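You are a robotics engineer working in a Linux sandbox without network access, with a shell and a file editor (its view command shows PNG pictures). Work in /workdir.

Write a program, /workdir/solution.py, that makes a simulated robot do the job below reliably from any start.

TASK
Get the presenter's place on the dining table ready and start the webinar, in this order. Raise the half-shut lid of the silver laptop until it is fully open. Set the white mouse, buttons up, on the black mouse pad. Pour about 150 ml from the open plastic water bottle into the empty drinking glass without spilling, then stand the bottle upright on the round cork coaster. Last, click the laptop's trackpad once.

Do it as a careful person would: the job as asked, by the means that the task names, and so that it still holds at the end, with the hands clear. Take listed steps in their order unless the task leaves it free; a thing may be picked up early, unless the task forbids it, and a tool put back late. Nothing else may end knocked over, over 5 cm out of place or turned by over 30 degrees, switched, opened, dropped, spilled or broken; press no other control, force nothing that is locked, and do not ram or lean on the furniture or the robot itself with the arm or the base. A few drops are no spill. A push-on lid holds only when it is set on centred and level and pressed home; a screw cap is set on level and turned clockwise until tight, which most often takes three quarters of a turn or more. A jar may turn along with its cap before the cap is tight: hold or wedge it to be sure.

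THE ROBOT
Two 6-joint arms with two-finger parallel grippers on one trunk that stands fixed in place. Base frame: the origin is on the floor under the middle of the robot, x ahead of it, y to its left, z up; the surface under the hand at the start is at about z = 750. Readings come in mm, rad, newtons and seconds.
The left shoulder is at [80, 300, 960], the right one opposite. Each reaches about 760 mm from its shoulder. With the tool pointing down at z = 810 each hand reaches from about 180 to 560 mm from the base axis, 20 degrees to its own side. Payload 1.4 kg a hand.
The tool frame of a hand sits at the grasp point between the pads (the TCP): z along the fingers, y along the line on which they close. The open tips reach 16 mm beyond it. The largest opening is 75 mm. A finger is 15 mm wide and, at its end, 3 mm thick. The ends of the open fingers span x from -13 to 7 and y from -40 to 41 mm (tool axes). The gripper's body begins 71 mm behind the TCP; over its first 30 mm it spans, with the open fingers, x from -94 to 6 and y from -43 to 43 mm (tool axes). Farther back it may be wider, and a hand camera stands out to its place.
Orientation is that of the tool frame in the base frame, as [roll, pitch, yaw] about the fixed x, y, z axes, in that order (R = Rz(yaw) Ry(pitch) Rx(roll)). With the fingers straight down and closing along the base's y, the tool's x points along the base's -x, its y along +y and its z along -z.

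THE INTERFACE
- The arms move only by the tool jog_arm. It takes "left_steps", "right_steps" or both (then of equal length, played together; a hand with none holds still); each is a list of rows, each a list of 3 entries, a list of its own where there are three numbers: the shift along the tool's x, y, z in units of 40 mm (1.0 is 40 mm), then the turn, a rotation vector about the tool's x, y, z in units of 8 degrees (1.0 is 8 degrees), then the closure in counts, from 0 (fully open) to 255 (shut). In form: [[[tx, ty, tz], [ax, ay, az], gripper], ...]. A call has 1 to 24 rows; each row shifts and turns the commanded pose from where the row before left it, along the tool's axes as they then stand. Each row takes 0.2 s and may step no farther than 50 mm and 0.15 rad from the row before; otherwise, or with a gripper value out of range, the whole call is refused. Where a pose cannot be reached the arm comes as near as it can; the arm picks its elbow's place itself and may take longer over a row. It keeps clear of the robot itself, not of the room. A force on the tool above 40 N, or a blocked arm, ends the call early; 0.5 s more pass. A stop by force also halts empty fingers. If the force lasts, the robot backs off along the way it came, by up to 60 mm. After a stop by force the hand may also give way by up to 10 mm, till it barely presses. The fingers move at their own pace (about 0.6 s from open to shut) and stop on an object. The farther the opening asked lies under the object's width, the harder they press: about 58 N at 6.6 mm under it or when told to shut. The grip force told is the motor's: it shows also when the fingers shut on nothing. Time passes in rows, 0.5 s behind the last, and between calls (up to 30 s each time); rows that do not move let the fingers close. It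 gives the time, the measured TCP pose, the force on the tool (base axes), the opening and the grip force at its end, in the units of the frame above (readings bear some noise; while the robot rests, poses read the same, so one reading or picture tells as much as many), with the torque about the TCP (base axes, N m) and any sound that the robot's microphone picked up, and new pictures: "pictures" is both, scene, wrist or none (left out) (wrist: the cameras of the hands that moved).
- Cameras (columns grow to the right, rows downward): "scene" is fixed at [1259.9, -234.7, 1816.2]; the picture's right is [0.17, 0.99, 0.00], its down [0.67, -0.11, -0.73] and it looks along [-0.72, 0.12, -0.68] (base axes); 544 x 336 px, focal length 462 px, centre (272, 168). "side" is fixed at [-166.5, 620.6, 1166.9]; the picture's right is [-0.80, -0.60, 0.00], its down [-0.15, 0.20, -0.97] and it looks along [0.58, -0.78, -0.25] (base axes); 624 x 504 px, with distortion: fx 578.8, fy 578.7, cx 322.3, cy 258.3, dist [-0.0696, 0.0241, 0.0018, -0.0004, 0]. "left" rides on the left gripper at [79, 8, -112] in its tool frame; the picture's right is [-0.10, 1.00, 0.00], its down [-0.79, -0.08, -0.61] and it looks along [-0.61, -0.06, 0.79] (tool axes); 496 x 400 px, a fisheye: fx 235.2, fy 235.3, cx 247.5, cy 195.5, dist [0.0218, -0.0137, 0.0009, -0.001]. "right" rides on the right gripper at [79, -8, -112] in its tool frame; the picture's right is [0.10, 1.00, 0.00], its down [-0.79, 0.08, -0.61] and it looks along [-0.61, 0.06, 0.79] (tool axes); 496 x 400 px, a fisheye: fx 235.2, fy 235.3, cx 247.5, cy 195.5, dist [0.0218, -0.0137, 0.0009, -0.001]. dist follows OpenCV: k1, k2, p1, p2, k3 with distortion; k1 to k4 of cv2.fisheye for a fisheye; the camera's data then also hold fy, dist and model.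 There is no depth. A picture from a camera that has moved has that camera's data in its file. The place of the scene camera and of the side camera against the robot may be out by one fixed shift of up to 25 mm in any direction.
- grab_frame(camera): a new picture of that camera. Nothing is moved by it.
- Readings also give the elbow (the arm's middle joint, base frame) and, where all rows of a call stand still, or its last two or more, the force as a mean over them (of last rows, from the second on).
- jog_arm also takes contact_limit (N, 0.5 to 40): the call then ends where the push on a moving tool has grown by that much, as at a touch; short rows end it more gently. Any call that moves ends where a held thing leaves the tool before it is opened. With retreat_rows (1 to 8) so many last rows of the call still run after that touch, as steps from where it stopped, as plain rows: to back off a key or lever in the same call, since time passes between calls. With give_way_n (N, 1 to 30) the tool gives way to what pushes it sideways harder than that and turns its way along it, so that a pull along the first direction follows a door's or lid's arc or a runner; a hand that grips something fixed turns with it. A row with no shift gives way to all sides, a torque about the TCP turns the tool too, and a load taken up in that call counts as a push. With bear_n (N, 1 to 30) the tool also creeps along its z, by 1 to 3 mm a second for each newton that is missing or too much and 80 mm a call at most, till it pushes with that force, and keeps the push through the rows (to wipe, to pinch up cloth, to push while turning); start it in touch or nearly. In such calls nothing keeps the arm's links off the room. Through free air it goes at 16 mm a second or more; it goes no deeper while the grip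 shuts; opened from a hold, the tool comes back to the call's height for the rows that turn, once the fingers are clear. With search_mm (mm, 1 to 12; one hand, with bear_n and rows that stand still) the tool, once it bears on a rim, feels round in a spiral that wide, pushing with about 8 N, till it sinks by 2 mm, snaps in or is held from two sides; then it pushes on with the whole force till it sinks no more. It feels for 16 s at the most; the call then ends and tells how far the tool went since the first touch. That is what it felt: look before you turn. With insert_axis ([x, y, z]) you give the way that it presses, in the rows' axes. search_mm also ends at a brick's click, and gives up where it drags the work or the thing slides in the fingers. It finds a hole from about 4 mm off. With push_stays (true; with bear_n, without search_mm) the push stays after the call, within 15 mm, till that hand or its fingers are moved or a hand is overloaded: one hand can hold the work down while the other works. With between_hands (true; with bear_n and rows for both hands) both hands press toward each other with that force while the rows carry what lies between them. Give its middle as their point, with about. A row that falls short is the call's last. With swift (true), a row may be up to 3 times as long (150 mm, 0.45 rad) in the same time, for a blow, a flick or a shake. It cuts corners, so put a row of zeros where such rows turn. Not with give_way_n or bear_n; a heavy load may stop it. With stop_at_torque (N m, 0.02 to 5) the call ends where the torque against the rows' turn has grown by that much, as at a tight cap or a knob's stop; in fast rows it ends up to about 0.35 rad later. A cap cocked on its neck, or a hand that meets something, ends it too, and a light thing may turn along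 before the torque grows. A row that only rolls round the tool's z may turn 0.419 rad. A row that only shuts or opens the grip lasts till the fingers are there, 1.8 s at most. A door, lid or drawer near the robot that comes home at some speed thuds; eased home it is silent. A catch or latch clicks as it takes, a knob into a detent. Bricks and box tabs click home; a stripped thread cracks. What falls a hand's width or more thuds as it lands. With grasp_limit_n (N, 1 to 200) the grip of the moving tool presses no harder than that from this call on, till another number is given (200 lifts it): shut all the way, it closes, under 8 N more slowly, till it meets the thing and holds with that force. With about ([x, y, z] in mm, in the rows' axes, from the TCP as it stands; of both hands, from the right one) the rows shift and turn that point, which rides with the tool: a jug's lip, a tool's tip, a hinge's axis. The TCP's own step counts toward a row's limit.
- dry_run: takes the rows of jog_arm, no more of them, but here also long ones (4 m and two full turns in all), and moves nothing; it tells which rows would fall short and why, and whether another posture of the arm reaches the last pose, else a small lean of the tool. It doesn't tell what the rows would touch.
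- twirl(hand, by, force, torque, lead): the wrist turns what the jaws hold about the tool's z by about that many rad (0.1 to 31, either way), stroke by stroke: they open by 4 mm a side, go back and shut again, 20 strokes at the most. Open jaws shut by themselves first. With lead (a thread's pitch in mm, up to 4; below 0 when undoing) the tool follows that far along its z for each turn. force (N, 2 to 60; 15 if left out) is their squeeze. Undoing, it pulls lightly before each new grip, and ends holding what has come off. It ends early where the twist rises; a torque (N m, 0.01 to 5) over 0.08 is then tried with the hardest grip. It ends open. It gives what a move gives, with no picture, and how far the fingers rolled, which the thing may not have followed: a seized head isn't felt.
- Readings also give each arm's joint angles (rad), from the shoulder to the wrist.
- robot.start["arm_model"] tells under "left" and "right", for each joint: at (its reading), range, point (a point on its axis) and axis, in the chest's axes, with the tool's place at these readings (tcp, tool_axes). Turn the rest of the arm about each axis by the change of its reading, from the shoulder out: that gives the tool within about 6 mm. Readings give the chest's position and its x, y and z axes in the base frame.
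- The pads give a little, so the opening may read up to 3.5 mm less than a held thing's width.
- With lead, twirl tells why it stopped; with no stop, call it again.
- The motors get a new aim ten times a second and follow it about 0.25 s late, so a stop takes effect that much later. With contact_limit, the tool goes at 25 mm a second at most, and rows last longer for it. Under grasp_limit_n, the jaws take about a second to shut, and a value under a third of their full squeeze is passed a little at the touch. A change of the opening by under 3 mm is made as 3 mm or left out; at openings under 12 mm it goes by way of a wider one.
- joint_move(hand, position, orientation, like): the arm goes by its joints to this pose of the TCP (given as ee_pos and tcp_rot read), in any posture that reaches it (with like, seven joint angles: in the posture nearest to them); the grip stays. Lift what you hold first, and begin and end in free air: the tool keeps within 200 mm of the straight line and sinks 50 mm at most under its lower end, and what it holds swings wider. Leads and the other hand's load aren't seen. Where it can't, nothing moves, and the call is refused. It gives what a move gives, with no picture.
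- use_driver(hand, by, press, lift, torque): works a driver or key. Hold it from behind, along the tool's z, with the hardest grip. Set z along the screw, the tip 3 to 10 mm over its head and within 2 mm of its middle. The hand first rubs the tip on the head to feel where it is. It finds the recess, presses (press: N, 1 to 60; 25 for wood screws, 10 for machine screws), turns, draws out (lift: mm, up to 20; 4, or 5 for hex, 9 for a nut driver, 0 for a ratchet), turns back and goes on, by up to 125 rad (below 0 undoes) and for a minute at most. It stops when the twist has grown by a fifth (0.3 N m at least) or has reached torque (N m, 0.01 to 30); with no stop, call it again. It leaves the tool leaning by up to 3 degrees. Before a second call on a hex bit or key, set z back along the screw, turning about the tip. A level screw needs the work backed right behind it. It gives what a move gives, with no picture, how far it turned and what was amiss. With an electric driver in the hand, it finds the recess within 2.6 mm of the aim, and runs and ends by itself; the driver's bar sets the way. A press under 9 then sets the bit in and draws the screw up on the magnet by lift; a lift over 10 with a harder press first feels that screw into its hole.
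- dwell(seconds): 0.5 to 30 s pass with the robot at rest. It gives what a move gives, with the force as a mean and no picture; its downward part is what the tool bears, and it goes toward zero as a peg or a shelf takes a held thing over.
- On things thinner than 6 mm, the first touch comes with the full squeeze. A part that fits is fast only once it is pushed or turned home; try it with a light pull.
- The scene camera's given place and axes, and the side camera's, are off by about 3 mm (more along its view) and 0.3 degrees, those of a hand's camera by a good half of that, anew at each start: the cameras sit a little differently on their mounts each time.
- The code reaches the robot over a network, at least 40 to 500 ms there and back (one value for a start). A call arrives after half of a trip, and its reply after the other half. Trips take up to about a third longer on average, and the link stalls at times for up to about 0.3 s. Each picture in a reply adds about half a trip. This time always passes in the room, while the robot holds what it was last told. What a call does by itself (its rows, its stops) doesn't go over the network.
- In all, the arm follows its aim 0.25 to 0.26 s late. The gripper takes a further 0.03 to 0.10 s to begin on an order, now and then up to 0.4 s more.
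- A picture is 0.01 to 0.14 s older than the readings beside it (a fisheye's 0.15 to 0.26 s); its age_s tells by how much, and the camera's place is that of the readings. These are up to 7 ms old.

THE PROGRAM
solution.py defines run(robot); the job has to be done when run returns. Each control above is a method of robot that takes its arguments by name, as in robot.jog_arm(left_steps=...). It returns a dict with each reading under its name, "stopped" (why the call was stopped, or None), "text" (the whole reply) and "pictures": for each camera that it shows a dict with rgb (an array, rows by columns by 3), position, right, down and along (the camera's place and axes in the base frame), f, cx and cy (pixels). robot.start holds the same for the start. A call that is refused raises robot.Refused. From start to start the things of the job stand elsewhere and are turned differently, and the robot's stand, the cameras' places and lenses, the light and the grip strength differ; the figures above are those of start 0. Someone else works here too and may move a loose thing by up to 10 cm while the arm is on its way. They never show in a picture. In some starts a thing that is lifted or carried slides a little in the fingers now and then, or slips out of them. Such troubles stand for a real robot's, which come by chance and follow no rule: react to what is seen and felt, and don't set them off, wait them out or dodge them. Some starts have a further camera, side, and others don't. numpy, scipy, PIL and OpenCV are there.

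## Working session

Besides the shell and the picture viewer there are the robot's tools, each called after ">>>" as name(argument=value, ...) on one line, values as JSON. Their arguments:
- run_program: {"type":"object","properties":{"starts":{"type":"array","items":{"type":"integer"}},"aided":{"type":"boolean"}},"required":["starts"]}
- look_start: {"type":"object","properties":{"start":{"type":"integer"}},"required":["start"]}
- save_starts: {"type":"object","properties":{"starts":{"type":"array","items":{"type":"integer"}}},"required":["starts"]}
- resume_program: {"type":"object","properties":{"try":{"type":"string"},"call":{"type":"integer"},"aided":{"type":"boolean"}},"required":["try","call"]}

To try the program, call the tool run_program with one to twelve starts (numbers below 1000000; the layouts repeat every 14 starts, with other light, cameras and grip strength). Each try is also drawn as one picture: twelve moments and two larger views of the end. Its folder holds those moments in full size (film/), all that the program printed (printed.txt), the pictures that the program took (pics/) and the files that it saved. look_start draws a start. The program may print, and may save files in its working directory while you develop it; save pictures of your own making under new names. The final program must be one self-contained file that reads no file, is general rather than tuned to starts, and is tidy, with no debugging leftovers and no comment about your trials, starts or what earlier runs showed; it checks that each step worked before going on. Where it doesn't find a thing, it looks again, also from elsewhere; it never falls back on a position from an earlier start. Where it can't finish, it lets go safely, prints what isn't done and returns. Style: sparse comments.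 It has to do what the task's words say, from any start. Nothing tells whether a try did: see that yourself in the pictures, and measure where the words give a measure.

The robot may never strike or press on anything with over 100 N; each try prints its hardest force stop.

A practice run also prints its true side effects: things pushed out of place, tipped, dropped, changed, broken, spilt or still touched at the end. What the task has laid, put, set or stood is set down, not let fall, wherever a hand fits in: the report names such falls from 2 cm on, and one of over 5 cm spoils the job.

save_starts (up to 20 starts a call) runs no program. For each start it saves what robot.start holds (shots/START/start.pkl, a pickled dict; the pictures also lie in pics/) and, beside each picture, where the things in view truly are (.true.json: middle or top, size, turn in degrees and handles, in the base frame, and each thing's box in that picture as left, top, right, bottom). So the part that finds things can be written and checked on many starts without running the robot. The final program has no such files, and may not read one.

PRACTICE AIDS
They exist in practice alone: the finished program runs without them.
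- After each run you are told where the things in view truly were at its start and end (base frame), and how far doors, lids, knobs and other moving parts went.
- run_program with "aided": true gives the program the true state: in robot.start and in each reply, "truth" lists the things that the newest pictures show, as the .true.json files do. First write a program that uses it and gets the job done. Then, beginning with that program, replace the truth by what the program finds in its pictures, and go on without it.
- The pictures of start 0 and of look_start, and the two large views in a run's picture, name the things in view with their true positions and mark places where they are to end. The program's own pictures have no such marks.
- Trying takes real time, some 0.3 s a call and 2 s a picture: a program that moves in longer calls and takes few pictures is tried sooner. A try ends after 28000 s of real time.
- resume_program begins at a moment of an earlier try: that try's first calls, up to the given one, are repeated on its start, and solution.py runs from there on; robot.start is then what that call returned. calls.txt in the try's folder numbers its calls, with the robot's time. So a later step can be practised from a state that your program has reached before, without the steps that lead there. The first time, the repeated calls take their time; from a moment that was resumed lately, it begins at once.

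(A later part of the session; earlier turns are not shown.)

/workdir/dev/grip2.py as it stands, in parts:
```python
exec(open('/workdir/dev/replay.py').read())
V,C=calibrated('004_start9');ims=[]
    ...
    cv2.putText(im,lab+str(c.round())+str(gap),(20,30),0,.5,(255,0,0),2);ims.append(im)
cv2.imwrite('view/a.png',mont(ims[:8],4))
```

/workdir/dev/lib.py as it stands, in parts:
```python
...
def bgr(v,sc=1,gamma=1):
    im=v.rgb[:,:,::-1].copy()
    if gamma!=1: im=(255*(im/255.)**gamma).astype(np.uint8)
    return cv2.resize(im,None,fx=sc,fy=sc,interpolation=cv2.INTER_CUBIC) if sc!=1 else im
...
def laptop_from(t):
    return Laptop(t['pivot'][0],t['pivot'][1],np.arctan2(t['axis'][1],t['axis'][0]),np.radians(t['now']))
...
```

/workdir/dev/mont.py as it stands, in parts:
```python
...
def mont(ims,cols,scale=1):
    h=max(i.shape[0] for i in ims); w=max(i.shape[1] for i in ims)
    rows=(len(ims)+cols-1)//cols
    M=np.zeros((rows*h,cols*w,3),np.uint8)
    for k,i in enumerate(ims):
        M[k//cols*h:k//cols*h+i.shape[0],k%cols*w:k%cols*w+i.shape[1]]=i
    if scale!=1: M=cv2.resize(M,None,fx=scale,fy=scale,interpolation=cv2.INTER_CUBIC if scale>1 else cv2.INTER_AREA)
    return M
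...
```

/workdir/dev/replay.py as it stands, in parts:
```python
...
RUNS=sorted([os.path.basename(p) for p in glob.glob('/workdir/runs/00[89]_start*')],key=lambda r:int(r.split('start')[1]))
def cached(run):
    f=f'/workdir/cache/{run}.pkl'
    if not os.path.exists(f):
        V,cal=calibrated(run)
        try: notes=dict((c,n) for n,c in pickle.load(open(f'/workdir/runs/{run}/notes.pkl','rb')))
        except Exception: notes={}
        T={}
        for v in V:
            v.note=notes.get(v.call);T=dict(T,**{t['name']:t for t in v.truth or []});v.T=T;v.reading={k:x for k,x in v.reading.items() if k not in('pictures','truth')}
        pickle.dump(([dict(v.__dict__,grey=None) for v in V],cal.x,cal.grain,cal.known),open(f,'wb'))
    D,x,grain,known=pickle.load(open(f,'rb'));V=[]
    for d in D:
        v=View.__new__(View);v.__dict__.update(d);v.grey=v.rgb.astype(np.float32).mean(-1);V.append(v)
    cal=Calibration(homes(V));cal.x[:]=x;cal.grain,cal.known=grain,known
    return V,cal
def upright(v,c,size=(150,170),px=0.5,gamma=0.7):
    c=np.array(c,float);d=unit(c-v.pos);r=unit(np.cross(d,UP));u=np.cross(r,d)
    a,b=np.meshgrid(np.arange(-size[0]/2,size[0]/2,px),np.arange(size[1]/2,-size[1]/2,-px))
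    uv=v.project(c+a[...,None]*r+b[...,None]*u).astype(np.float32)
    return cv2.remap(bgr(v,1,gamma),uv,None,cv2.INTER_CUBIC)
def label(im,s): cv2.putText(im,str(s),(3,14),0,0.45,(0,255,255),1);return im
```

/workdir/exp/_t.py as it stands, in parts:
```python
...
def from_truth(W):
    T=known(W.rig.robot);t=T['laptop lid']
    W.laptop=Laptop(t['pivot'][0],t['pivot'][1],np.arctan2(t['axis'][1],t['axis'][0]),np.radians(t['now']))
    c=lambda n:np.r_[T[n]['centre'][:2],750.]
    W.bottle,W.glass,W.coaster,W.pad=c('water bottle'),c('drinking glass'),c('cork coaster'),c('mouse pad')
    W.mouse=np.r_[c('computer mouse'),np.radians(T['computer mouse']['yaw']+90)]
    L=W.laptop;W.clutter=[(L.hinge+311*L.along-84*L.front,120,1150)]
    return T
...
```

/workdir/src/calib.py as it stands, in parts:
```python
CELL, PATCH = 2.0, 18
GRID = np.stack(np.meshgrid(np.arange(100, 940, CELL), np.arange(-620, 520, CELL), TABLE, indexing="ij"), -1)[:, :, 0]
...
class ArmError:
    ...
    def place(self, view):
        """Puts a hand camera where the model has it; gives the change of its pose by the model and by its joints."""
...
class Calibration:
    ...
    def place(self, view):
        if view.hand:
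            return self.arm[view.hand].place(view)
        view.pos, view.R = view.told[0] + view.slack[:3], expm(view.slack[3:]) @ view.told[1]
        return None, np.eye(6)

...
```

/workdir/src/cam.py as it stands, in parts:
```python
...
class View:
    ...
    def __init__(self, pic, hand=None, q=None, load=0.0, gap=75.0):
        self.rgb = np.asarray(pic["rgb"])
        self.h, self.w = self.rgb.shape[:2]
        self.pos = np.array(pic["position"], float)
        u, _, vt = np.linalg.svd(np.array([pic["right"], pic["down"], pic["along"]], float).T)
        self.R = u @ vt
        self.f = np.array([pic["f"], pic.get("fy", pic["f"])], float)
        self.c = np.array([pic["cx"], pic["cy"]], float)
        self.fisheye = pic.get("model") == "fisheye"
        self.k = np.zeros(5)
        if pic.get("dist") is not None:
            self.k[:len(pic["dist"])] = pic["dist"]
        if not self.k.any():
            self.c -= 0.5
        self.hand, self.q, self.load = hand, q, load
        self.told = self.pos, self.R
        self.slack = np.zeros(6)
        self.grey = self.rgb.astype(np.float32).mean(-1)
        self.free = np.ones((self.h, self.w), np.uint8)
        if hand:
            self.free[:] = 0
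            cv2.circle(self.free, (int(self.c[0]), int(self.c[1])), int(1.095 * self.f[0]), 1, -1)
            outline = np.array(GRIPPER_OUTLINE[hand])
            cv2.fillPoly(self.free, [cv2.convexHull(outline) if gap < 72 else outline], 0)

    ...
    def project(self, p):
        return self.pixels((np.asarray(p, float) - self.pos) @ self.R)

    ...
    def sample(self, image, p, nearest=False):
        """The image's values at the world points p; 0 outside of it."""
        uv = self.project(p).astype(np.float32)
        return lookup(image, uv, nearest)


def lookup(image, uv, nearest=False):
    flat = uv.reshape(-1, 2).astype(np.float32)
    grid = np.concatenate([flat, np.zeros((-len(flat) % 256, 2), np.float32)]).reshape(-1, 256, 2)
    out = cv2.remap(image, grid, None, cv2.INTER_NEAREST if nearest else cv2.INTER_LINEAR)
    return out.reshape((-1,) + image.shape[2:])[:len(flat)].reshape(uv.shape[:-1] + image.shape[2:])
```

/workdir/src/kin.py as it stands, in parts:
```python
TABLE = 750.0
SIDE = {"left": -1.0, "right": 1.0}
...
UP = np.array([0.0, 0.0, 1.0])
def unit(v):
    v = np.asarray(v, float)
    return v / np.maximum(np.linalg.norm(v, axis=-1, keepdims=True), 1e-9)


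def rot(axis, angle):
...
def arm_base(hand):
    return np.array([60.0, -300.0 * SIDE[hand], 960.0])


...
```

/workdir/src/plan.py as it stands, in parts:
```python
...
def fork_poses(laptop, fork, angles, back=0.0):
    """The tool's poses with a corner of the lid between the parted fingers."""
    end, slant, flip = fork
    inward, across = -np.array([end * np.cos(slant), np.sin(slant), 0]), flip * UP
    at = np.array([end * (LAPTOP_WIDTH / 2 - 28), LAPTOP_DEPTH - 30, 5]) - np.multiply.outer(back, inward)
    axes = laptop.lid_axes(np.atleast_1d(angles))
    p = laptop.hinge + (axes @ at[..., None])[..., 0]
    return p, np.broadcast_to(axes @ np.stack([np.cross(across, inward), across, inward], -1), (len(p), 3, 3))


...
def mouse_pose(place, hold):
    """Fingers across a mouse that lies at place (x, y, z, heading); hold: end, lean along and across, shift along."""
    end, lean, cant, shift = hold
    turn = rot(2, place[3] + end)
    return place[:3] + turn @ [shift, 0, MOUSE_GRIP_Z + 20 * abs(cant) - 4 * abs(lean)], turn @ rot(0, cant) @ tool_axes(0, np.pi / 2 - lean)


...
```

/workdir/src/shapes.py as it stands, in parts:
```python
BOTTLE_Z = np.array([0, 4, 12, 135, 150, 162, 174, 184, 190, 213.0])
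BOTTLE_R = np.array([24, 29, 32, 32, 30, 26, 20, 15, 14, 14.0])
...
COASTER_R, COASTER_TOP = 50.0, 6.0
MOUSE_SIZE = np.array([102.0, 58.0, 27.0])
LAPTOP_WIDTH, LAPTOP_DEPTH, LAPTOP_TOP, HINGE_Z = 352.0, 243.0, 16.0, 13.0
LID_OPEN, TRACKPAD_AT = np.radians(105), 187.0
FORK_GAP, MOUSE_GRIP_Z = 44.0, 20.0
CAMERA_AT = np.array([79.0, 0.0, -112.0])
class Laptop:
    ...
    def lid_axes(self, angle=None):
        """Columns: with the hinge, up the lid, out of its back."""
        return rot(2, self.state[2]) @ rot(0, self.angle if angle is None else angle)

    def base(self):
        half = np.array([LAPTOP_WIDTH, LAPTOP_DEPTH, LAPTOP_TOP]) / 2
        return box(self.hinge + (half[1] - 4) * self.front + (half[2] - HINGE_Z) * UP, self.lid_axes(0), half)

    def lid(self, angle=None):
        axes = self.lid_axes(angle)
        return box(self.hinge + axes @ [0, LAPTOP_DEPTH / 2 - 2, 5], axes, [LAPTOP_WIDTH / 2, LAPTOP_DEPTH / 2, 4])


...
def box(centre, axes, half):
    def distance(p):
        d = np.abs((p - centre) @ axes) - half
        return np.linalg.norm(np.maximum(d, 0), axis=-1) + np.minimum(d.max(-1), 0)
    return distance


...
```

```bash
cd /workdir; cat > dev/a17.py <<'E'
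exec(open('/workdir/dev/replay.py').read())
ims=[]
for run in (RUNS[0],RUNS[1],RUNS[2]):
    V,cal=cached(run);S=[v for v in V if v.call<=28 and v.note is None]
    G=np.stack(np.meshgrid(np.arange(50,1400,3.),np.arange(-1100,700,3.),750,indexing='ij'),-1)[:,:,0]
    A=[];Wt=[]
    for v in S:
        ok=v.sample(v.free,G,True)>0;ok&=((G-v.pos)@v.R[:,2]>0)
        a=v.sample(bgr(v,1,.6),G).astype(np.float32);a[~ok]=np.nan;A.append(a)
    m=np.nan_to_num(np.nanmedian(A,0)).astype(np.uint8)
    for x in range(200,1400,200): cv2.putText(m,str(x),(0,int((x-50)/3)),0,.4,(0,255,255))
    for y in range(-1000,700,200): cv2.putText(m,str(y),(int((y+1100)/3),12),0,.4,(0,255,255))
    ims.append(m)
cv2.imwrite('view/a.png',mont(ims,3))
E
python3 dev/a17.py 2>/dev/null
```

```text
(no output)
```

View /workdir/view/a.png

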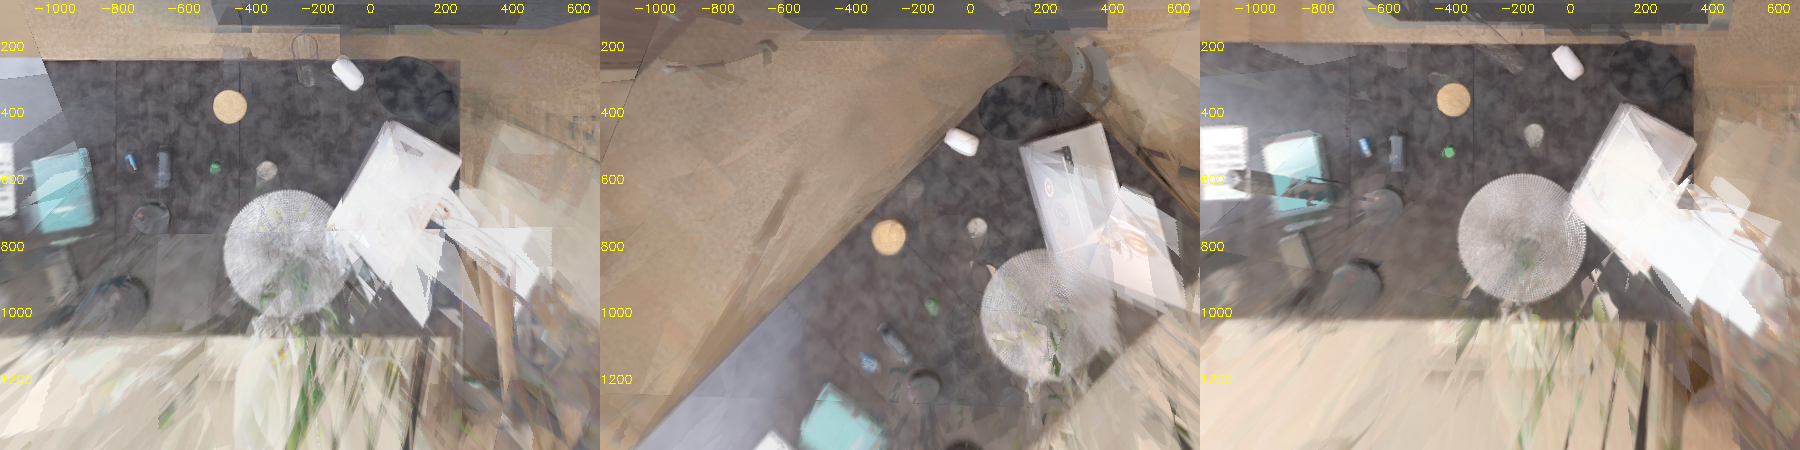

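```bash
cd /workdir; cat > dev/a18.py <<'E'
exec(open('/workdir/dev/replay.py').read())
import warnings;warnings.simplefilter('ignore')
ims=[];acc=[];macc=[];mims=[]
for run in RUNS:
    V,cal=cached(run);T=V[-1].T;t=T['mouse pad']
    R=rot(2,np.radians(t['yaw']+60));c=np.r_[t['centre'][:2],753]
    G=np.stack(np.meshgrid(np.arange(-160,160,1.),np.arange(-160,160,1.),0,indexing='ij'),-1)[:,:,0]@R.T+c
    A=[]
    for v in V:
        if not v.hand or np.linalg.norm(v.pos-c)>520: continue
        ok=(v.sample(v.free,G,True)>0)&((G-v.pos)@v.R[:,2]>0)
        if ok.mean()<.5: continue
        a=v.sample(v.grey,G);a=a/np.median(a[ok]);a[~ok]=np.nan;A.append(a)
    m=np.nan_to_num(np.nanmedian(A,0));acc.append(m);ims.append(label(cv2.cvtColor(np.clip(m*110,0,255).astype(np.uint8),8),len(A)))
    t=T['computer mouse'];R=rot(2,np.radians(t['yaw']+90));c=np.r_[t['centre'][:2],768]
    G=np.stack(np.meshgrid(np.arange(-64,64,.4),np.arange(-64,64,.4),0,indexing='ij'),-1)[:,:,0]@R.T+c
    v=[v for v in V if v.note=='mouse']
    if v: mims.append(v[0].sample(bgr(v[0],1,1.5),G).copy())
m=np.clip(np.median(acc,0)*110,0,255).astype(np.uint8);big=cv2.cvtColor(cv2.resize(m,None,fx=2,fy=2),8)
for a in range(-150,151,50): cv2.putText(big,str(a),(0,(a+160)*2),0,.4,(0,255,255));cv2.putText(big,str(a),((a+160)*2,10),0,.4,(0,255,255))
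np.save('cache/padmean.npy',np.median(acc,0))
cv2.imwrite('view/a.png',np.hstack([big,cv2.resize(mont(ims[:8]+mims[:8],4),(640,640)),cv2.resize(mont(ims[8:]+mims[8:]+mims[:4],4),(640,640))]))
E
python3 dev/a18.py
```

```text
(no output)
```

View /workdir/view/a.png

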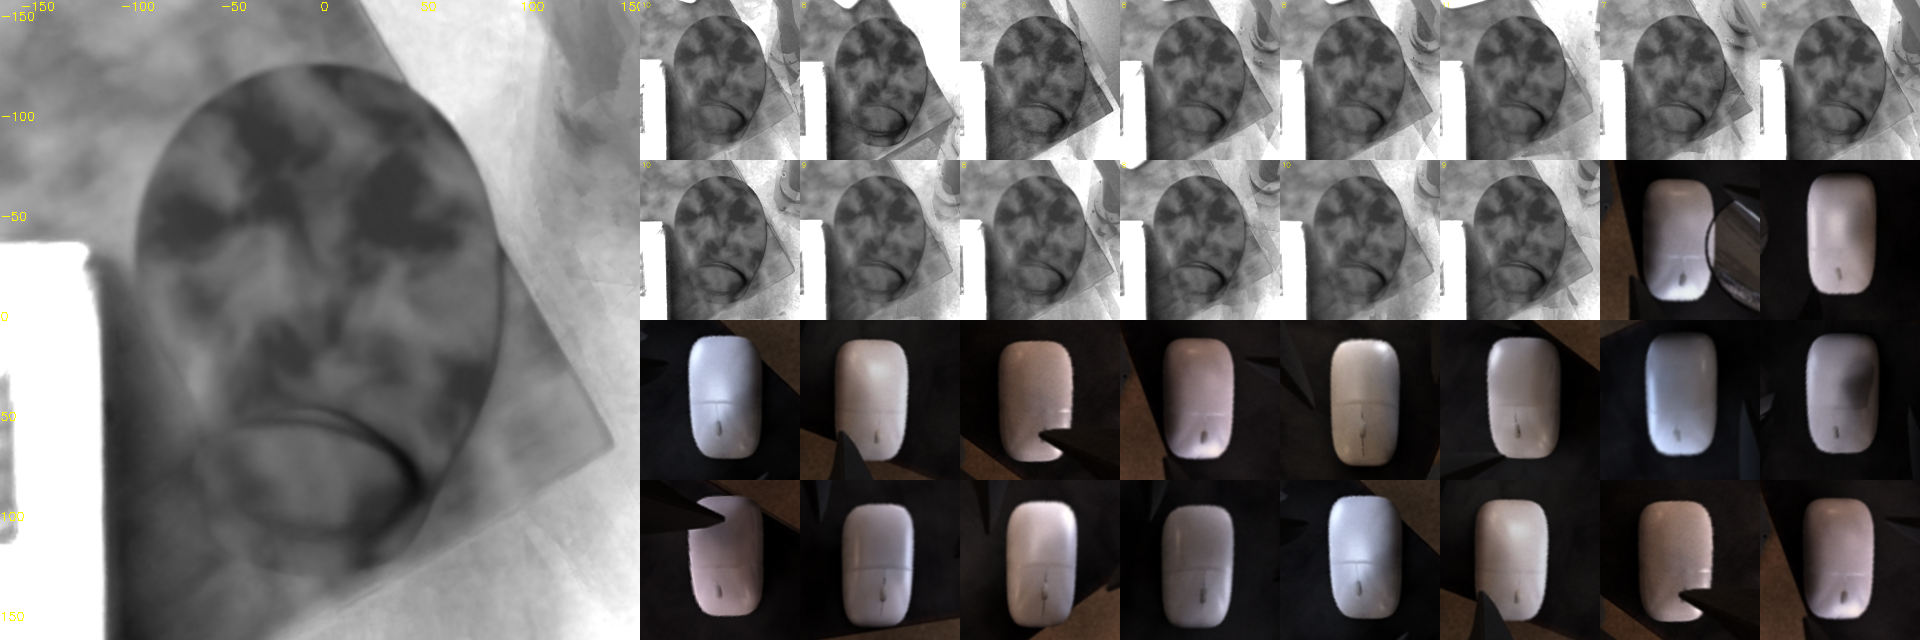

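```bash
cd /workdir; python3 - <<'E'
s=open('src/shapes.py').read()
a=s.index('BOTTLE_Z');b=s.index('MOUSE_SIZE')
s='''BOTTLE_Z = np.array([0, 6, 110, 125, 143, 188, 213.0])
BOTTLE_R = np.array([26, 31.5, 32, 31, 29, 12.5, 12.5])
BOTTLE_TOP, LIP_R = 213.0, 11.0
GLASS_TOP, GLASS_R, GLASS_FOOT_R, GLASS_FLOOR = 110.0, 35.0, 30.5, 9.0
COASTER_R, COASTER_TOP = 50.0, 6.0
PAD_HALF, PAD_TOP = np.array([128.0, 90.0]), 4.0
'''+s[b:]
open('src/shapes.py','w').write(s)
E
cat > src/see.py <<'E'
def edge_map(view, blur):
    """For each pixel: the doubled direction of its edge, and the direction in which it gets brighter."""
    if blur not in view.edges:
        image = cv2.GaussianBlur(np.log(view.rgb.astype(np.float32) + 25), (0, 0), 0.6)
        gx, gy = cv2.Scharr(image, -1, 1, 0) / 32, cv2.Scharr(image, -1, 0, 1) / 32
        xx, yy, xy = (gx * gx).sum(-1), (gy * gy).sum(-1), (gx * gy).sum(-1)
        free = cv2.erode(view.free, np.ones((5, 5), np.uint8), borderValue=0)
        scale = 2 * cv2.GaussianBlur(xx + yy, (0, 0), 2 + blur) + 2 * np.median((xx + yy)[free > 0]) + 1e-9
        doubled = cv2.GaussianBlur(np.dstack([yy - xx, -2 * xy]), (0, 0), blur) / scale[..., None]
        rise = cv2.GaussianBlur(np.dstack([gx.mean(-1), gy.mean(-1)]), (0, 0), blur) * (2.5 * blur + 1)
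        rise /= np.sqrt((rise ** 2).sum(-1, keepdims=True) + 0.25)
        view.edges[blur] = (np.dstack([doubled, rise]) * free[..., None]).astype(np.float32)
    return view.edges[blur]


def outline_score(view, outline, blur):
    """How well edges lie along an outline: points, tangents (anticlockwise), and how much brighter the inside is."""
    points, tangents, brighter = outline
    uv = view.project(points)
    dx, dy = np.moveaxis(unit(view.project(points + tangents) - uv), -1, 0)
    e = np.moveaxis(lookup(edge_map(view, blur), uv), -1, 0)
    return (e[0] * (dx * dx - dy * dy) + e[1] * 2 * dx * dy + brighter * (e[2] * dy - e[3] * dx)).mean(-1)


def joined(*parts):
    return (np.concatenate([p[0] for p in parts], 1), np.concatenate([p[1] for p in parts], 1),
            np.concatenate([np.full(p[0].shape[1], p[2]) for p in parts]))


def level_unit(angle):
    return np.stack([np.cos(angle), np.sin(angle), 0 * angle], -1)


def ring(eye, foot, z, radius, count, span=(-np.pi, np.pi), brighter=0.0):
    """Part of a level circle over each foot; angle 0 faces the eye."""
    to = eye - foot
    out = level_unit(np.arctan2(to[:, 1:2], to[:, :1]) + span[0] + (np.arange(count) + 0.5) / count * (span[1] - span[0]))
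    return foot[:, None] + z * UP + radius * out, np.cross(UP, out), brighter


def flanks(eye, foot, z, profile):
    """Both sides of an upright round body's silhouette."""
    to, radius = eye - foot, np.interp(z, *profile)
    slope = np.interp(z + 0.5, *profile) - np.interp(z - 0.5, *profile)
    half = np.arccos(np.clip((radius + slope * (to[:, 2:] - z)) / np.hypot(to[:, :1], to[:, 1:2]), -1, 1))
    out = level_unit(np.arctan2(to[:, 1:2], to[:, :1]) + np.hstack([half, -half]))
    z, radius, slope = (np.tile(a, 2)[:, None] for a in (z, radius, slope))
    return foot[:, None] + z * UP + radius * out, UP + slope * out, 0.0


def glass_outline(eye, S):
    foot = S[:, :3]
    return joined(ring(eye, foot, GLASS_TOP, GLASS_R - 0.5, 28), ring(eye, foot, 2, GLASS_FOOT_R - 1, 8, (-1.5, 1.5)),
                  flanks(eye, foot, np.linspace(10, 102, 9), ([0, GLASS_TOP], [GLASS_FOOT_R, GLASS_R])))


def bottle_outline(eye, S):
    foot, front = S[:, :3], (-1.2, 1.2)
    return joined(flanks(eye, foot, np.r_[10:140:16, 152, 164, 176, 204], (BOTTLE_Z, BOTTLE_R)),
                  ring(eye, foot, 78, 32, 8, front, 0.5), ring(eye, foot, 113, 32, 6, front), ring(eye, foot, 2, 29, 5, front),
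                  ring(eye, foot, 197, 15, 6, (-1.8, 1.8)), ring(eye, foot, BOTTLE_TOP, 12.5, 8))


def coaster_outline(eye, S):
    return joined(ring(eye, S[:, :3], COASTER_TOP, COASTER_R, 14, (np.pi / 2, 3 * np.pi / 2), 1),
                  ring(eye, S[:, :3], 2, COASTER_R, 14, (-np.pi / 2, np.pi / 2), 1))


def pad_outline(eye, S):
    t = np.linspace(0, 2 * np.pi, 49)
    egg = np.stack([PAD_HALF[0] * np.cos(t), PAD_HALF[1] * np.sin(t) * (1 - 0.17 * np.cos(t)), 0 * t + PAD_TOP - 1], -1)
    t = np.linspace(1.7, 2 * np.pi - 1.7, 11)
    rest = np.stack([84 + 36 * np.cos(t), 56 * np.sin(t), 0 * t + PAD_TOP + 2], -1)
    turn = np.swapaxes(rot(2, S[:, 3]), 1, 2)
    return joined(*[(S[:, None, :3] + (c[1:] + c[:-1]) / 2 @ turn, unit(np.diff(c, axis=0)) @ turn, b) for c, b in ((egg, -0.7), (rest, 0))])


def mouse_outline(eye, S):
    """The silhouette of a rounded box."""
    half, turn = np.r_[MOUSE_SIZE[:2] / 2, 15], rot(2, S[:, 3])
    middle = S[:, :3] + (MOUSE_SIZE[2] - half[2]) * UP
    sight = unit((eye - middle)[:, None] @ turn)
    around = level_unit((np.arange(28) + 0.5) * np.pi / 14)
    normal = around * np.abs(around) ** 1.3 / half ** 1.5
    normal = unit(normal - (normal * sight).sum(-1, keepdims=True) * sight)
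    reach = np.abs(half * normal)
    rim = half * np.sign(normal) * (reach / (reach ** 1.4).sum(-1, keepdims=True) ** (1 / 1.4)) ** 0.4
    back = np.swapaxes(turn, 1, 2)
    return middle[:, None] + rim @ back, np.cross(sight, normal) @ back, 1.0


def laptop_outline(eye, S):
    hinge = np.c_[S[:, :2], np.full(len(S), TABLE + HINGE_Z)]
    parts, w, s = [], LAPTOP_WIDTH / 2, np.linspace(0.06, 0.94, 10)[:, None]
    for angle, height, near in ((S[:, 3], 4, 0), (0 * S[:, 3], 1, -4)):
        corners = np.array([[w, near, height], [w, LAPTOP_DEPTH + near, height], [-w, LAPTOP_DEPTH + near, height], [-w, near, height]])
        turn = np.swapaxes(rot(2, S[:, 2]) @ rot(0, angle), 1, 2)
        for a, b in zip(corners[:-1], corners[1:]):
            parts.append((hinge[:, None] + (a + s * (b - a)) @ turn, np.tile(unit(b - a), (len(s), 1)) @ turn, 0.0))
    a, b = np.array([[-w, -6, -HINGE_Z / 2], [w, -6, -HINGE_Z / 2]])
    parts.append((hinge[:, None] + (a + s * (b - a)) @ turn, np.tile(unit(b - a), (len(s), 1)) @ turn, 0.0))
    return joined(*parts)


OUTLINE = {"glass": glass_outline, "bottle": bottle_outline, "coaster": coaster_outline,
           "pad": pad_outline, "mouse": mouse_outline, "laptop": laptop_outline}
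FREEDOM = {"glass": [1, 1, 0], "bottle": [1, 1, 0], "coaster": [1, 1, 0],
           "pad": [1, 1, 0, 0.015], "mouse": [1, 1, 0, 0.03], "laptop": [1, 1, 0.006, 0.008]}


def support(views, name, states, blur):
    """Each view's score for each state of the thing."""
    states = np.atleast_2d(states)
    return np.array([np.concatenate([outline_score(view, OUTLINE[name](view.pos, states[k:k + 4000]), blur)
                                     for k in range(0, len(states), 4000)]) for view in views])


def climb(score, state, spread, blurs=(2, 1.2, 0.7)):
    """Random search that narrows in on the best state; gives it and its score."""
    rng = np.random.default_rng(0)
    for blur in np.repeat(blurs, 3):
        S = state + spread * rng.normal(0, 1, (25 * np.count_nonzero(spread), len(state)))
        top = S[np.argsort(-score(S, blur))[:len(S) // 7]]
        state, spread = top.mean(0), 0.35 * spread + 0.65 * top.std(0)
    return state, score(state[None], blurs[-1])[0]


def refine(views, name, state, reach=5.0):
    return climb(lambda S, blur: support(views, name, S, blur).sum(0), state, reach * np.array(FREEDOM[name]))


def peaks(states, scores, count, apart):
    found, scores = [], scores.copy()
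    for _ in range(count):
        found.append(states[scores.argmax()])
        scores[np.linalg.norm(states[:, :2] - found[-1][:2], axis=1) < apart] = -np.inf
    return found


def search(views, name, places):
    """The thing's likeliest states among the places, best first, each with its score."""
    turns = {"mouse": np.arange(0, 180, 30), "pad": np.arange(0, 360, 45)}.get(name)
    S = places if turns is None else np.vstack([np.c_[places, np.full(len(places), a)] for a in np.radians(turns)])
    seeds = peaks(S, support(views, name, S, 2).sum(0), 4, 25)
    return sorted((refine(views, name, seed, 8 if name == "pad" else 5) for seed in seeds), key=lambda f: -f[1])


def bare_table(views, places, z=0.0):
    """Whether views see the dark table top through each place."""
    votes = seeing = 0
    for view in views:
        coarse = GRID[::6, ::6].reshape(-1, 3)
        below = view.sample(view.grey, coarse)[view.sample(view.free, coarse, True) > 0]
        if len(below) > 100:
            free = view.sample(view.free, places + z * UP, True) > 0
            votes = votes + (free & (view.sample(view.grey, places + z * UP) < 1.9 * np.percentile(below, 25) + 5))
            seeing = seeing + free
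    return votes > 0.3 * seeing


def search_laptop(views):
    """Starts from bright patches of the laptop's size that have table around them."""
    step = 4
    places = GRID[::step, ::step]
    bare = bare_table(views, places, 10).astype(np.float32)
    offsets = np.stack(np.meshgrid(*[np.arange(-32, 33) * step * CELL] * 2, 0, indexing="ij"), -1)[:, :, 0]
    states, scores = [], []
    for yaw in np.radians(np.arange(0, 180, 6)):
        out = (np.abs(offsets @ rot(2, yaw))[..., :2] - [LAPTOP_WIDTH / 2, LAPTOP_DEPTH / 2]).max(-1)
        inside, around = out < -6, (out > 6) & (out < 32)
        scores.append(cv2.filter2D(bare, -1, around / around.sum() - 2 * inside / inside.sum(), borderType=cv2.BORDER_CONSTANT).ravel())
        states.append(np.c_[places.reshape(-1, 3)[:, :2], np.full(bare.size, yaw)])
    found = []
    for x, y, yaw in peaks(np.vstack(states), np.hstack(scores), 3, 60):
        for turn in (yaw, yaw + np.pi):
            hinge = np.array([x, y]) - LAPTOP_DEPTH / 2 * rot(2, turn)[:2, 1]
            state, _ = climb(lambda S, blur: support(views, "laptop", S, blur).sum(0), np.r_[hinge, turn, np.radians(50)],
                             np.array([14, 14, 0.07, 0.2]), (5, 3.5, 2))
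            found.append(refine(views, "laptop", state))
    return sorted(found, key=lambda f: -f[1])
E
python3 - <<'E'
s=open('/workdir/src/cam.py').read()
s=s.replace("        self.slack = np.zeros(6)\n","        self.slack, self.edges = np.zeros(6), {}\n")
open('/workdir/src/cam.py','w').write(s)
s=open('/workdir/dev/replay.py').read()
s=s.replace("v.__dict__.update(d);","v.__dict__.update(d);v.edges={};")
s+='''
NAMES={'glass':'drinking glass','bottle':'water bottle','coaster':'cork coaster','pad':'mouse pad','mouse':'computer mouse','laptop':'laptop lid'}
def true_state(T,name):
    t=T[NAMES[name]]
    if name=='laptop': return laptop_from(t).state
    s=np.r_[t['centre'][:2],750.]
    return np.r_[s,np.radians(t['yaw']+(90 if name=='mouse' else 60))] if name in('mouse','pad') else s
def err(name,s,T):
    d=s-true_state(T,name)
    if name=='laptop': d[2]=(d[2]+np.pi)%(2*np.pi)-np.pi;d[2:]=np.degrees(d[2:]);return d.round(1).tolist()
    if len(d)==4: m=np.pi if name=='mouse' else 2*np.pi;d[3]=np.degrees((d[3]+m/2)%m-m/2)
    return np.delete(d,2).round(1).tolist()
'''
open('/workdir/dev/replay.py','w').write(s)
E
cat > dev/t_see.py <<'E'
exec(open('/workdir/dev/replay.py').read())
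names=sys.argv[1].split(',')
for run in RUNS[int(sys.argv[2])::int(sys.argv[3])]:
    V,cal=cached(run);n=[i for i,v in enumerate(V) if v.name=='scene'][1];S=V[:n+1];T=S[-1].T;out=[]
    G=GRID[::4,::4];bare=bare_table(S,G)
    on=(cv2.blur(bare.astype(np.float32),(21,21))>0.25)&(np.minimum(*[np.linalg.norm(G-arm_base(h),axis=-1) for h in SIDE])<830)&(G[...,0]>170)
    for name in names:
        t=time.time()
        if name=='laptop': F=search_laptop(S)
        else:
            P=G[on] if name in('glass','bottle') else G[::2,::2][on[::2,::2]]
            if name=='glass': P=P[np.linalg.norm(P-true_state(T,'bottle'),axis=1)>55]
            F=search(S,name,P)
        other=[f[1] for f in F if np.linalg.norm(f[0][:2]-F[0][0][:2])>25]
        out.append(f'{name} {err(name,F[0][0],T)} {F[0][1]:.1f}/{max(other+[0]):.1f} {time.time()-t:.0f}s')
    print(run[9:],*out,sep=' | ',flush=True)
E
export OMP_NUM_THREADS=1 OPENBLAS_NUM_THREADS=1; (python3 dev/t_see.py laptop,coaster,mouse,pad,bottle,glass 0 2 > /tmp/a &  python3 dev/t_see.py laptop,coaster,mouse,pad,bottle,glass 1 2 > /tmp/b; wait); sort /tmp/a /tmp/b
```

```text
14 | laptop [-8.0, -9.3, -0.3, -0.5] 6.4/3.8 5s | coaster [-3.6, -0.9] 17.5/5.6 0s | mouse [-1.7, -3.6, 0.7] 14.0/8.2 2s | pad [-8.9, -1.0, 17.5] 4.6/3.4 3s | bottle [-5.8, -1.7] 6.1/1.8 2s | glass [-3.2, -2.2] 4.4/1.5 2s
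15 | laptop [-1.1, -8.4, -0.2, -1.2] 6.3/4.0 5s | coaster [-2.2, -0.2] 22.5/7.2 0s | mouse [-4.1, 0.5, -0.0] 19.7/12.9 2s | pad [235.9, -58.3, 85.5] 3.4/3.1 3s | bottle [-4.2, 1.0] 4.7/1.9 2s | glass [-3.8, -0.2] 4.4/1.8 2s
16 | laptop [-5.4, -7.9, 0.1, -0.6] 6.5/3.7 5s | coaster [-1.5, 0.9] 17.2/5.3 0s | mouse [-0.1, -0.5, 1.1] 13.7/8.2 2s | pad [-0.4, 2.9, -149.1] 3.1/2.7 3s | bottle [-2.2, -0.5] 6.1/1.6 2s | glass [-1.4, -0.1] 3.5/1.7 2s
17 | laptop [-4.9, -6.7, 0.3, -0.3] 6.6/3.6 5s | coaster [2.9, -0.7] 19.7/5.8 0s | mouse [1.8, -2.5, 1.7] 16.3/7.2 2s | pad [-18.0, 1.4, 34.6] 3.9/3.0 3s | bottle [0.2, -0.9] 6.6/1.9 2s | glass [-0.1, 0.2] 5.0/1.8 2s
18 | laptop [-7.9, -5.9, 0.1, -0.1] 7.2/4.3 5s | coaster [-0.3, 0.3] 17.8/6.3 0s | mouse [-2.3, -1.4, 0.4] 16.7/7.1 2s | pad [206.0, -259.5, 60.3] 3.3/3.0 3s | bottle [-2.2, 1.0] 6.2/2.1 2s | glass [-1.4, -1.2] 4.6/1.6 2s
19 | laptop [-7.9, -9.0, 0.3, -0.6] 6.1/3.3 5s | coaster [-2.2, 1.1] 18.6/6.6 0s | mouse [-2.4, -1.3, -1.2] 16.7/8.5 2s | pad [5.3, -0.9, 154.4] 3.7/2.9 3s | bottle [-4.2, -0.6] 5.6/2.3 2s | glass [-2.5, -1.1] 5.2/1.4 2s
20 | laptop [-6.6, -6.8, 0.0, -0.2] 6.5/3.6 5s | coaster [-1.7, -1.3] 15.7/5.6 0s | mouse [-1.0, -3.7, -2.2] 16.0/7.4 2s | pad [-20.0, 0.4, 35.9] 3.7/3.6 3s | bottle [-3.4, -0.7] 5.9/2.2 2s | glass [-4.0, -2.2] 5.0/1.6 2s
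21 | laptop [-6.7, -8.5, 0.3, -0.5] 6.7/3.8 5s | coaster [-1.8, -1.1] 22.3/7.7 0s | mouse [-2.6, -2.7, 0.7] 18.8/7.8 2s | pad [-0.1, -2.4, 2.9] 5.8/3.6 3s | bottle [-3.6, -0.9] 5.6/2.0 2s | glass [-1.8, -1.3] 5.3/1.8 2s
22 | laptop [-7.0, -9.2, -0.3, -0.4] 6.7/3.7 4s | coaster [-1.3, -0.6] 21.1/5.9 0s | mouse [0.4, -1.0, 0.4] 16.7/8.1 2s | pad [205.3, -269.8, -55.8] 3.8/3.1 3s | bottle [-3.6, -1.0] 5.1/1.7 2s | glass [-1.0, -1.6] 5.0/1.5 2s
23 | laptop [-5.9, -6.3, 0.1, -0.4] 7.0/4.0 4s | coaster [-0.8, -0.2] 23.2/8.6 0s | mouse [-2.4, -0.6, 0.5] 17.3/11.0 2s | pad [42.4, 33.2, -26.6] 3.7/3.4 3s | bottle [-2.7, 0.3] 6.2/2.3 2s | glass [-1.1, -0.8] 5.1/1.2 2s
24 | laptop [-7.1, -9.9, 0.2, -0.7] 6.7/3.7 4s | coaster [-2.9, -1.1] 22.6/6.3 0s | mouse [-2.1, -3.0, 0.1] 19.6/9.1 2s | pad [135.1, -226.4, -55.8] 3.5/3.0 4s | bottle [-4.4, -1.8] 6.4/2.2 2s | glass [-2.3, -0.7] 4.9/1.3 2s
25 | laptop [-7.5, -9.4, 0.0, -1.1] 6.7/3.8 5s | coaster [-0.8, -2.1] 17.8/5.8 0s | mouse [-1.3, -3.2, 0.4] 16.4/8.0 2s | pad [200.7, -254.3, -69.5] 4.0/3.6 4s | bottle [-3.4, -1.4] 4.8/1.8 2s | glass [-1.9, -2.4] 4.4/1.7 2s
26 | laptop [-6.7, -7.2, -0.2, -0.3] 6.1/3.8 5s | coaster [-0.3, -1.0] 23.1/8.2 0s | mouse [-1.0, -2.1, 1.6] 18.1/9.8 2s | pad [1.0, -1.9, 1.3] 5.9/3.4 3s | bottle [-1.3, -1.0] 6.3/2.3 2s | glass [-1.6, -2.6] 4.9/1.5 2s
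27 | laptop [-6.5, -8.4, 0.3, -0.3] 6.8/3.7 4s | coaster [-1.7, -0.3] 19.8/7.8 0s | mouse [-2.7, -1.8, -1.0] 16.9/11.1 2s | pad [39.3, 30.3, -26.9] 3.4/3.3 3s | bottle [-3.9, -1.1] 7.3/2.2 2s | glass [-2.4, -1.4] 5.3/1.5 2s
```

```bash
cd /workdir; cat > dev/a19.py <<'E'
exec(open('/workdir/dev/replay.py').read())
D=[]
for run in RUNS[::2]+['010_start0','010_start9']:
    V,cal=cached(run);n=[i for i,v in enumerate(V) if v.name=='scene'][1];S=V[:n+1];T=S[-1].T
    off=np.mean([refine(S,k,true_state(T,k))[0][:3]-true_state(T,k)[:3] for k in('coaster','glass','bottle','mouse')],0)
    for v in V:
        if v.hand and v.matched>=8:
            t=v.T['laptop lid'];L=laptop_from(t);L.hinge=np.array(t['pivot'])+off;D.append((v,L))
s=np.linspace(0.08,.92,14)[:,None]
def sc(a,b,lid,sel):
    tot=0
    for v,L in D:
        if not sel(L):continue
        A=L.lid_axes(None if lid else 0);a_,b_=np.array(a),np.array(b)
        tot+=outline_score(v,((L.hinge+(a_+s*(b_-a_))@A.T)[None],np.tile(A@unit(b_-a_),(14,1))[None],0.),0.7)[0]
    return tot
def scan(name,f,r1,r2,lid,sel=lambda L:True):
    M=np.array([[sc(*f(p,q),lid,sel) for q in r2] for p in r1]);i,j=np.unravel_index(M.argmax(),M.shape);print(name,r1[i],r2[j],round(M.max(),1))
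for nm,sel in(('shut',lambda L:L.angle<1),('open',lambda L:L.angle>1.8)):
    scan(nm+' lid top',lambda p,q:([-170,p,q],[170,p,q]),np.arange(225,248,2),np.arange(-6,16,2),1,sel)
    scan(nm+' lid near',lambda p,q:([-p,10,q],[-p,230,q]),np.arange(168,184,2),np.arange(-6,16,2),1,sel)
    scan(nm+' lid far',lambda p,q:([p,10,q],[p,230,q]),np.arange(168,184,2),np.arange(-6,16,2),1,sel)
    scan(nm+' base front',lambda p,q:([-170,p,q],[170,p,q]),np.arange(222,248,2),np.arange(-14,8,2),0,sel)
    scan(nm+' base near',lambda p,q:([-p,0,q],[-p,230,q]),np.arange(168,184,2),np.arange(-14,8,2),0,sel)
    scan(nm+' base rear',lambda p,q:([-170,p,q],[170,p,q]),np.arange(-22,4,2),np.arange(-14,8,2),0,sel)
v,L=[d for d in D if d[0].call==96][0]
G=np.stack(np.meshgrid(np.arange(-30,270,.5),np.arange(-200,200,.5),3,indexing='ij'),-1)[:,:,0][...,[1,0,2]]@L.lid_axes(0).T+L.hinge
im=v.sample(bgr(v),G).copy()
for a in range(0,260,25): cv2.putText(im,str(a),(0,(a+30)*2),0,.4,(0,0,255))
for a in range(-175,200,25): cv2.putText(im,str(a),((a+200)*2,10),0,.4,(0,0,255))
cv2.imwrite('view/a.png',im)
E
python3 dev/a19.py
```

```text
shut lid top 239 8 67.4
shut lid near 176 8 83.2
shut lid far 174 10 80.4
shut base front 238 2 36.1
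shut base near 176 -2 94.0
shut base rear -16 -2 140.7
open lid top 235 10 3.3
open lid near 176 8 3.3
open lid far 178 6 4.2
open base front 240 -2 7.4
open base near 174 -4 6.0
open base rear -8 -12 9.0
```

View /workdir/view/a.png

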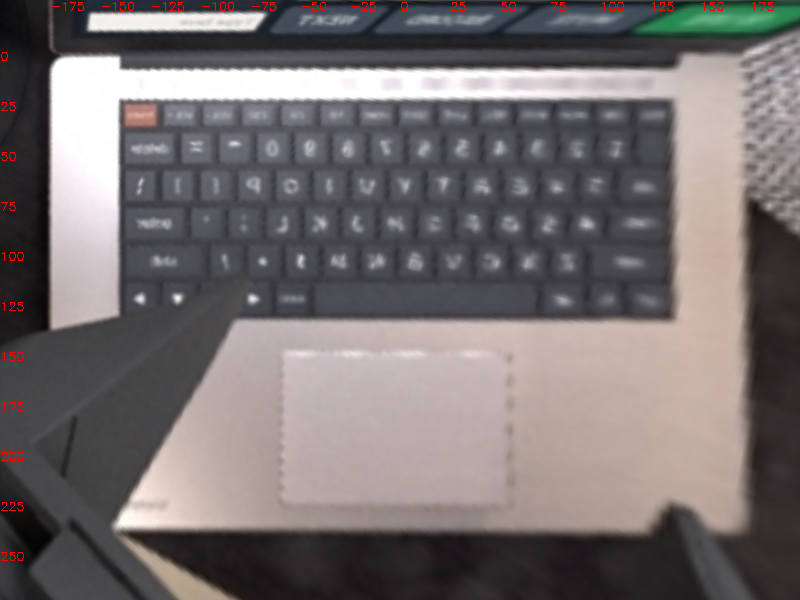

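```bash
cd /workdir; python3 - <<'E'
s=open('src/shapes.py').read()
s=s.replace("352.0, 243.0, 16.0, 13.0","352.0, 238.0, 16.0, 13.0")
s=s.replace('''        half = np.array([LAPTOP_WIDTH, LAPTOP_DEPTH, LAPTOP_TOP]) / 2
        return box(self.hinge + (half[1] - 4) * self.front''','''        half = np.array([LAPTOP_WIDTH, LAPTOP_DEPTH + 4, LAPTOP_TOP]) / 2
        return box(self.hinge + (half[1] - 4) * self.front''')
s=s.replace("axes @ [0, LAPTOP_DEPTH / 2 - 2, 5], axes, [LAPTOP_WIDTH / 2, LAPTOP_DEPTH / 2, 4])","axes @ [0, LAPTOP_DEPTH / 2 - 5, 6], axes, [LAPTOP_WIDTH / 2, LAPTOP_DEPTH / 2 + 5, 4])")
s=s.replace("np.radians(105), 187.0","np.radians(105), 186.0")
open('src/shapes.py','w').write(s)
s=open('src/plan.py').read()
s=s.replace("LAPTOP_DEPTH - 30, 5])","LAPTOP_DEPTH - 28, 6])").replace("MOUSE_GRIP_Z + 20 * abs(cant) - 4 * abs(lean)","MOUSE_GRIP_Z + 25 * abs(cant)")
open('src/plan.py','w').write(s)
s=open('src/shapes.py').read().replace("44.0, 20.0","44.0, 17.0");open('src/shapes.py','w').write(s)
s=open('src/see.py').read()
a=s.index('def laptop_outline');b=s.index('OUTLINE = ')
s=s[:a]+'''def laptop_outline(eye, S):
    hinge = np.c_[S[:, :2], np.full(len(S), TABLE + HINGE_Z)][:, None]
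    parts, s = [], np.linspace(0.06, 0.94, 10)[:, None]
    lid, base = (np.swapaxes(rot(2, S[:, 2]) @ rot(0, angle), 1, 2) for angle in (S[:, 3], 0 * S[:, 3]))
    for turn, half, near, far, height, edges in ((lid, LAPTOP_WIDTH / 2, -9, LAPTOP_DEPTH, 8, 4), (base, LAPTOP_WIDTH / 2, 0, LAPTOP_DEPTH, -1, 3),
                                                 (base, 139, 22, 131, 3, 3)):
        corners = np.array([[half, near, height], [half, far, height], [-half, far, height], [-half, near, height]])
        for a, b in zip(corners[:edges], np.roll(corners, -1, 0)):
            parts.append((hinge + (a + s * (b - a)) @ turn, np.tile(unit(b - a), (len(s), 1)) @ turn, 0.0))
    return joined(*parts)


'''+s[b:]
a=s.index('def search(');b=s.index('def bare_table')
s=s[:a]+'''def search(views, name, places):
    """The thing's likeliest states among the places, best first, each with its score."""
    S = places
    if name == "pad":
        round_end = sum(outline_score(view, ring(view.pos, places, PAD_TOP, 92, 36, brighter=-0.7), 2) for view in views)
        turns = np.radians(np.arange(0, 360, 10))
        S = np.vstack([np.c_[p + 35 * level_unit(turns), turns] for p in peaks(places, round_end, 12, 12)])
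    elif name == "mouse":
        S = np.vstack([np.c_[places[::3], np.full(len(places[::3]), a)] for a in np.radians(np.arange(0, 180, 30))])
    seeds = peaks(S, support(views, name, S, 2).sum(0), 4, 25)
    return sorted((refine(views, name, seed) for seed in seeds), key=lambda f: -f[1])


'''+s[b:]
open('src/see.py','w').write(s)
E
sed -i "s/P=G\[on\] if name in('glass','bottle') else G\[::2,::2\]\[on\[::2,::2\]\]/P=G[on]/" dev/t_see.py
export OMP_NUM_THREADS=1 OPENBLAS_NUM_THREADS=1; (python3 dev/t_see.py laptop,mouse,pad 0 2 > /tmp/a &  python3 dev/t_see.py laptop,mouse,pad 1 2 > /tmp/b; wait); sort /tmp/a /tmp/b
```

```text
14 | laptop [-5.4, -3.9, -0.4, -0.3] 5.6/3.0 5s | mouse [-1.7, -3.6, 0.7] 14.0/8.2 2s | pad [-0.8, -2.6, 3.3] 5.7/3.7 1s
15 | laptop [-3.0, 0.3, -0.1, -0.5] 6.0/2.9 5s | mouse [-4.1, 0.5, -0.0] 19.7/13.1 2s | pad [-3.6, 0.5, 4.6] 5.8/3.7 1s
16 | laptop [-2.5, -2.3, -0.1, -0.4] 5.9/3.2 5s | mouse [-0.1, -0.5, 1.1] 13.7/8.2 3s | pad [3.3, -2.5, -0.5] 4.2/3.3 1s
17 | laptop [-2.5, -1.8, 0.1, -0.4] 5.8/3.0 5s | mouse [1.8, -2.6, 1.7] 16.3/8.1 2s | pad [2.9, -2.1, 1.7] 5.3/3.0 1s
18 | laptop [-4.2, 0.0, 0.1, 0.1] 6.2/3.6 5s | mouse [-2.3, -1.4, 0.4] 16.7/8.4 2s | pad [-2.6, -0.8, 4.8] 5.9/3.3 1s
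19 | laptop [-4.7, -3.8, 0.1, -0.6] 5.1/2.8 5s | mouse [-2.4, -1.3, -1.2] 16.7/8.5 2s | pad [-0.6, -2.2, 3.3] 6.1/3.2 1s
20 | laptop [-4.3, -2.8, -0.1, -0.3] 6.0/3.0 5s | mouse [-1.0, -3.7, -2.2] 16.0/7.3 2s | pad [1.5, -2.4, 0.5] 5.4/3.5 1s
21 | laptop [-4.0, -3.5, 0.2, -0.6] 5.7/3.4 5s | mouse [-2.6, -2.7, 0.7] 18.8/7.8 2s | pad [-0.8, -2.4, 3.6] 5.9/3.6 1s
22 | laptop [-3.9, -3.7, -0.4, -0.2] 6.1/3.2 5s | mouse [0.5, -1.1, 0.4] 16.7/8.1 2s | pad [3.0, -2.1, 1.5] 5.1/4.0 1s
23 | laptop [-3.1, -1.8, 0.2, -0.6] 6.0/3.3 5s | mouse [-2.3, -0.6, 0.5] 17.3/11.0 3s | pad [1.1, -1.0, 1.2] 5.8/4.0 1s
24 | laptop [-4.0, -4.4, 0.1, -0.6] 5.1/2.9 5s | mouse [-2.1, -2.9, 0.1] 19.6/8.9 2s | pad [1.4, -3.8, 0.4] 5.1/4.1 2s
25 | laptop [-3.4, -2.5, 0.1, -0.7] 6.3/3.7 5s | mouse [-1.3, -3.2, 0.4] 16.4/8.0 3s | pad [-0.2, -2.0, 3.5] 5.0/3.3 2s
26 | laptop [-3.2, -1.8, -0.1, -0.2] 5.4/3.0 5s | mouse [-1.1, -2.1, 1.6] 18.1/9.8 3s | pad [-1.2, -1.5, 5.2] 6.1/3.4 1s
27 | laptop [-3.7, -2.9, 0.2, -0.3] 5.8/3.1 5s | mouse [-2.7, -1.8, -1.0] 16.9/11.1 3s | pad [-1.0, -2.0, 3.8] 6.2/3.1 2s
```

```bash
cd /workdir; cat > dev/a20.py <<'E'
exec(open('/workdir/dev/replay.py').read())
V,cal=cached('007_start4');ims=[]
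for v in V:
    if v.hand=='left' and v.call in(49,104,107,110,113,118,121,124,126,130,132,136,138,140,142,144):
        c=np.r_[v.T['drinking glass']['centre'][:2],750];c=refine([v],'glass',c)[0]
        d=v.pos-c;ims.append(label(upright(v,c+[0,0,72],(100,160),0.42),f"{v.call} t{v.T['water bottle']['tilt']} el{np.degrees(np.arctan2(d[2]-60,np.hypot(*d[:2]))):.0f} d{np.hypot(*d[:2]):.0f} {v.reading['time_s']}"))
cv2.imwrite('view/a.png',mont(ims,8))
E
python3 dev/a20.py
```

```text
(no output)
```

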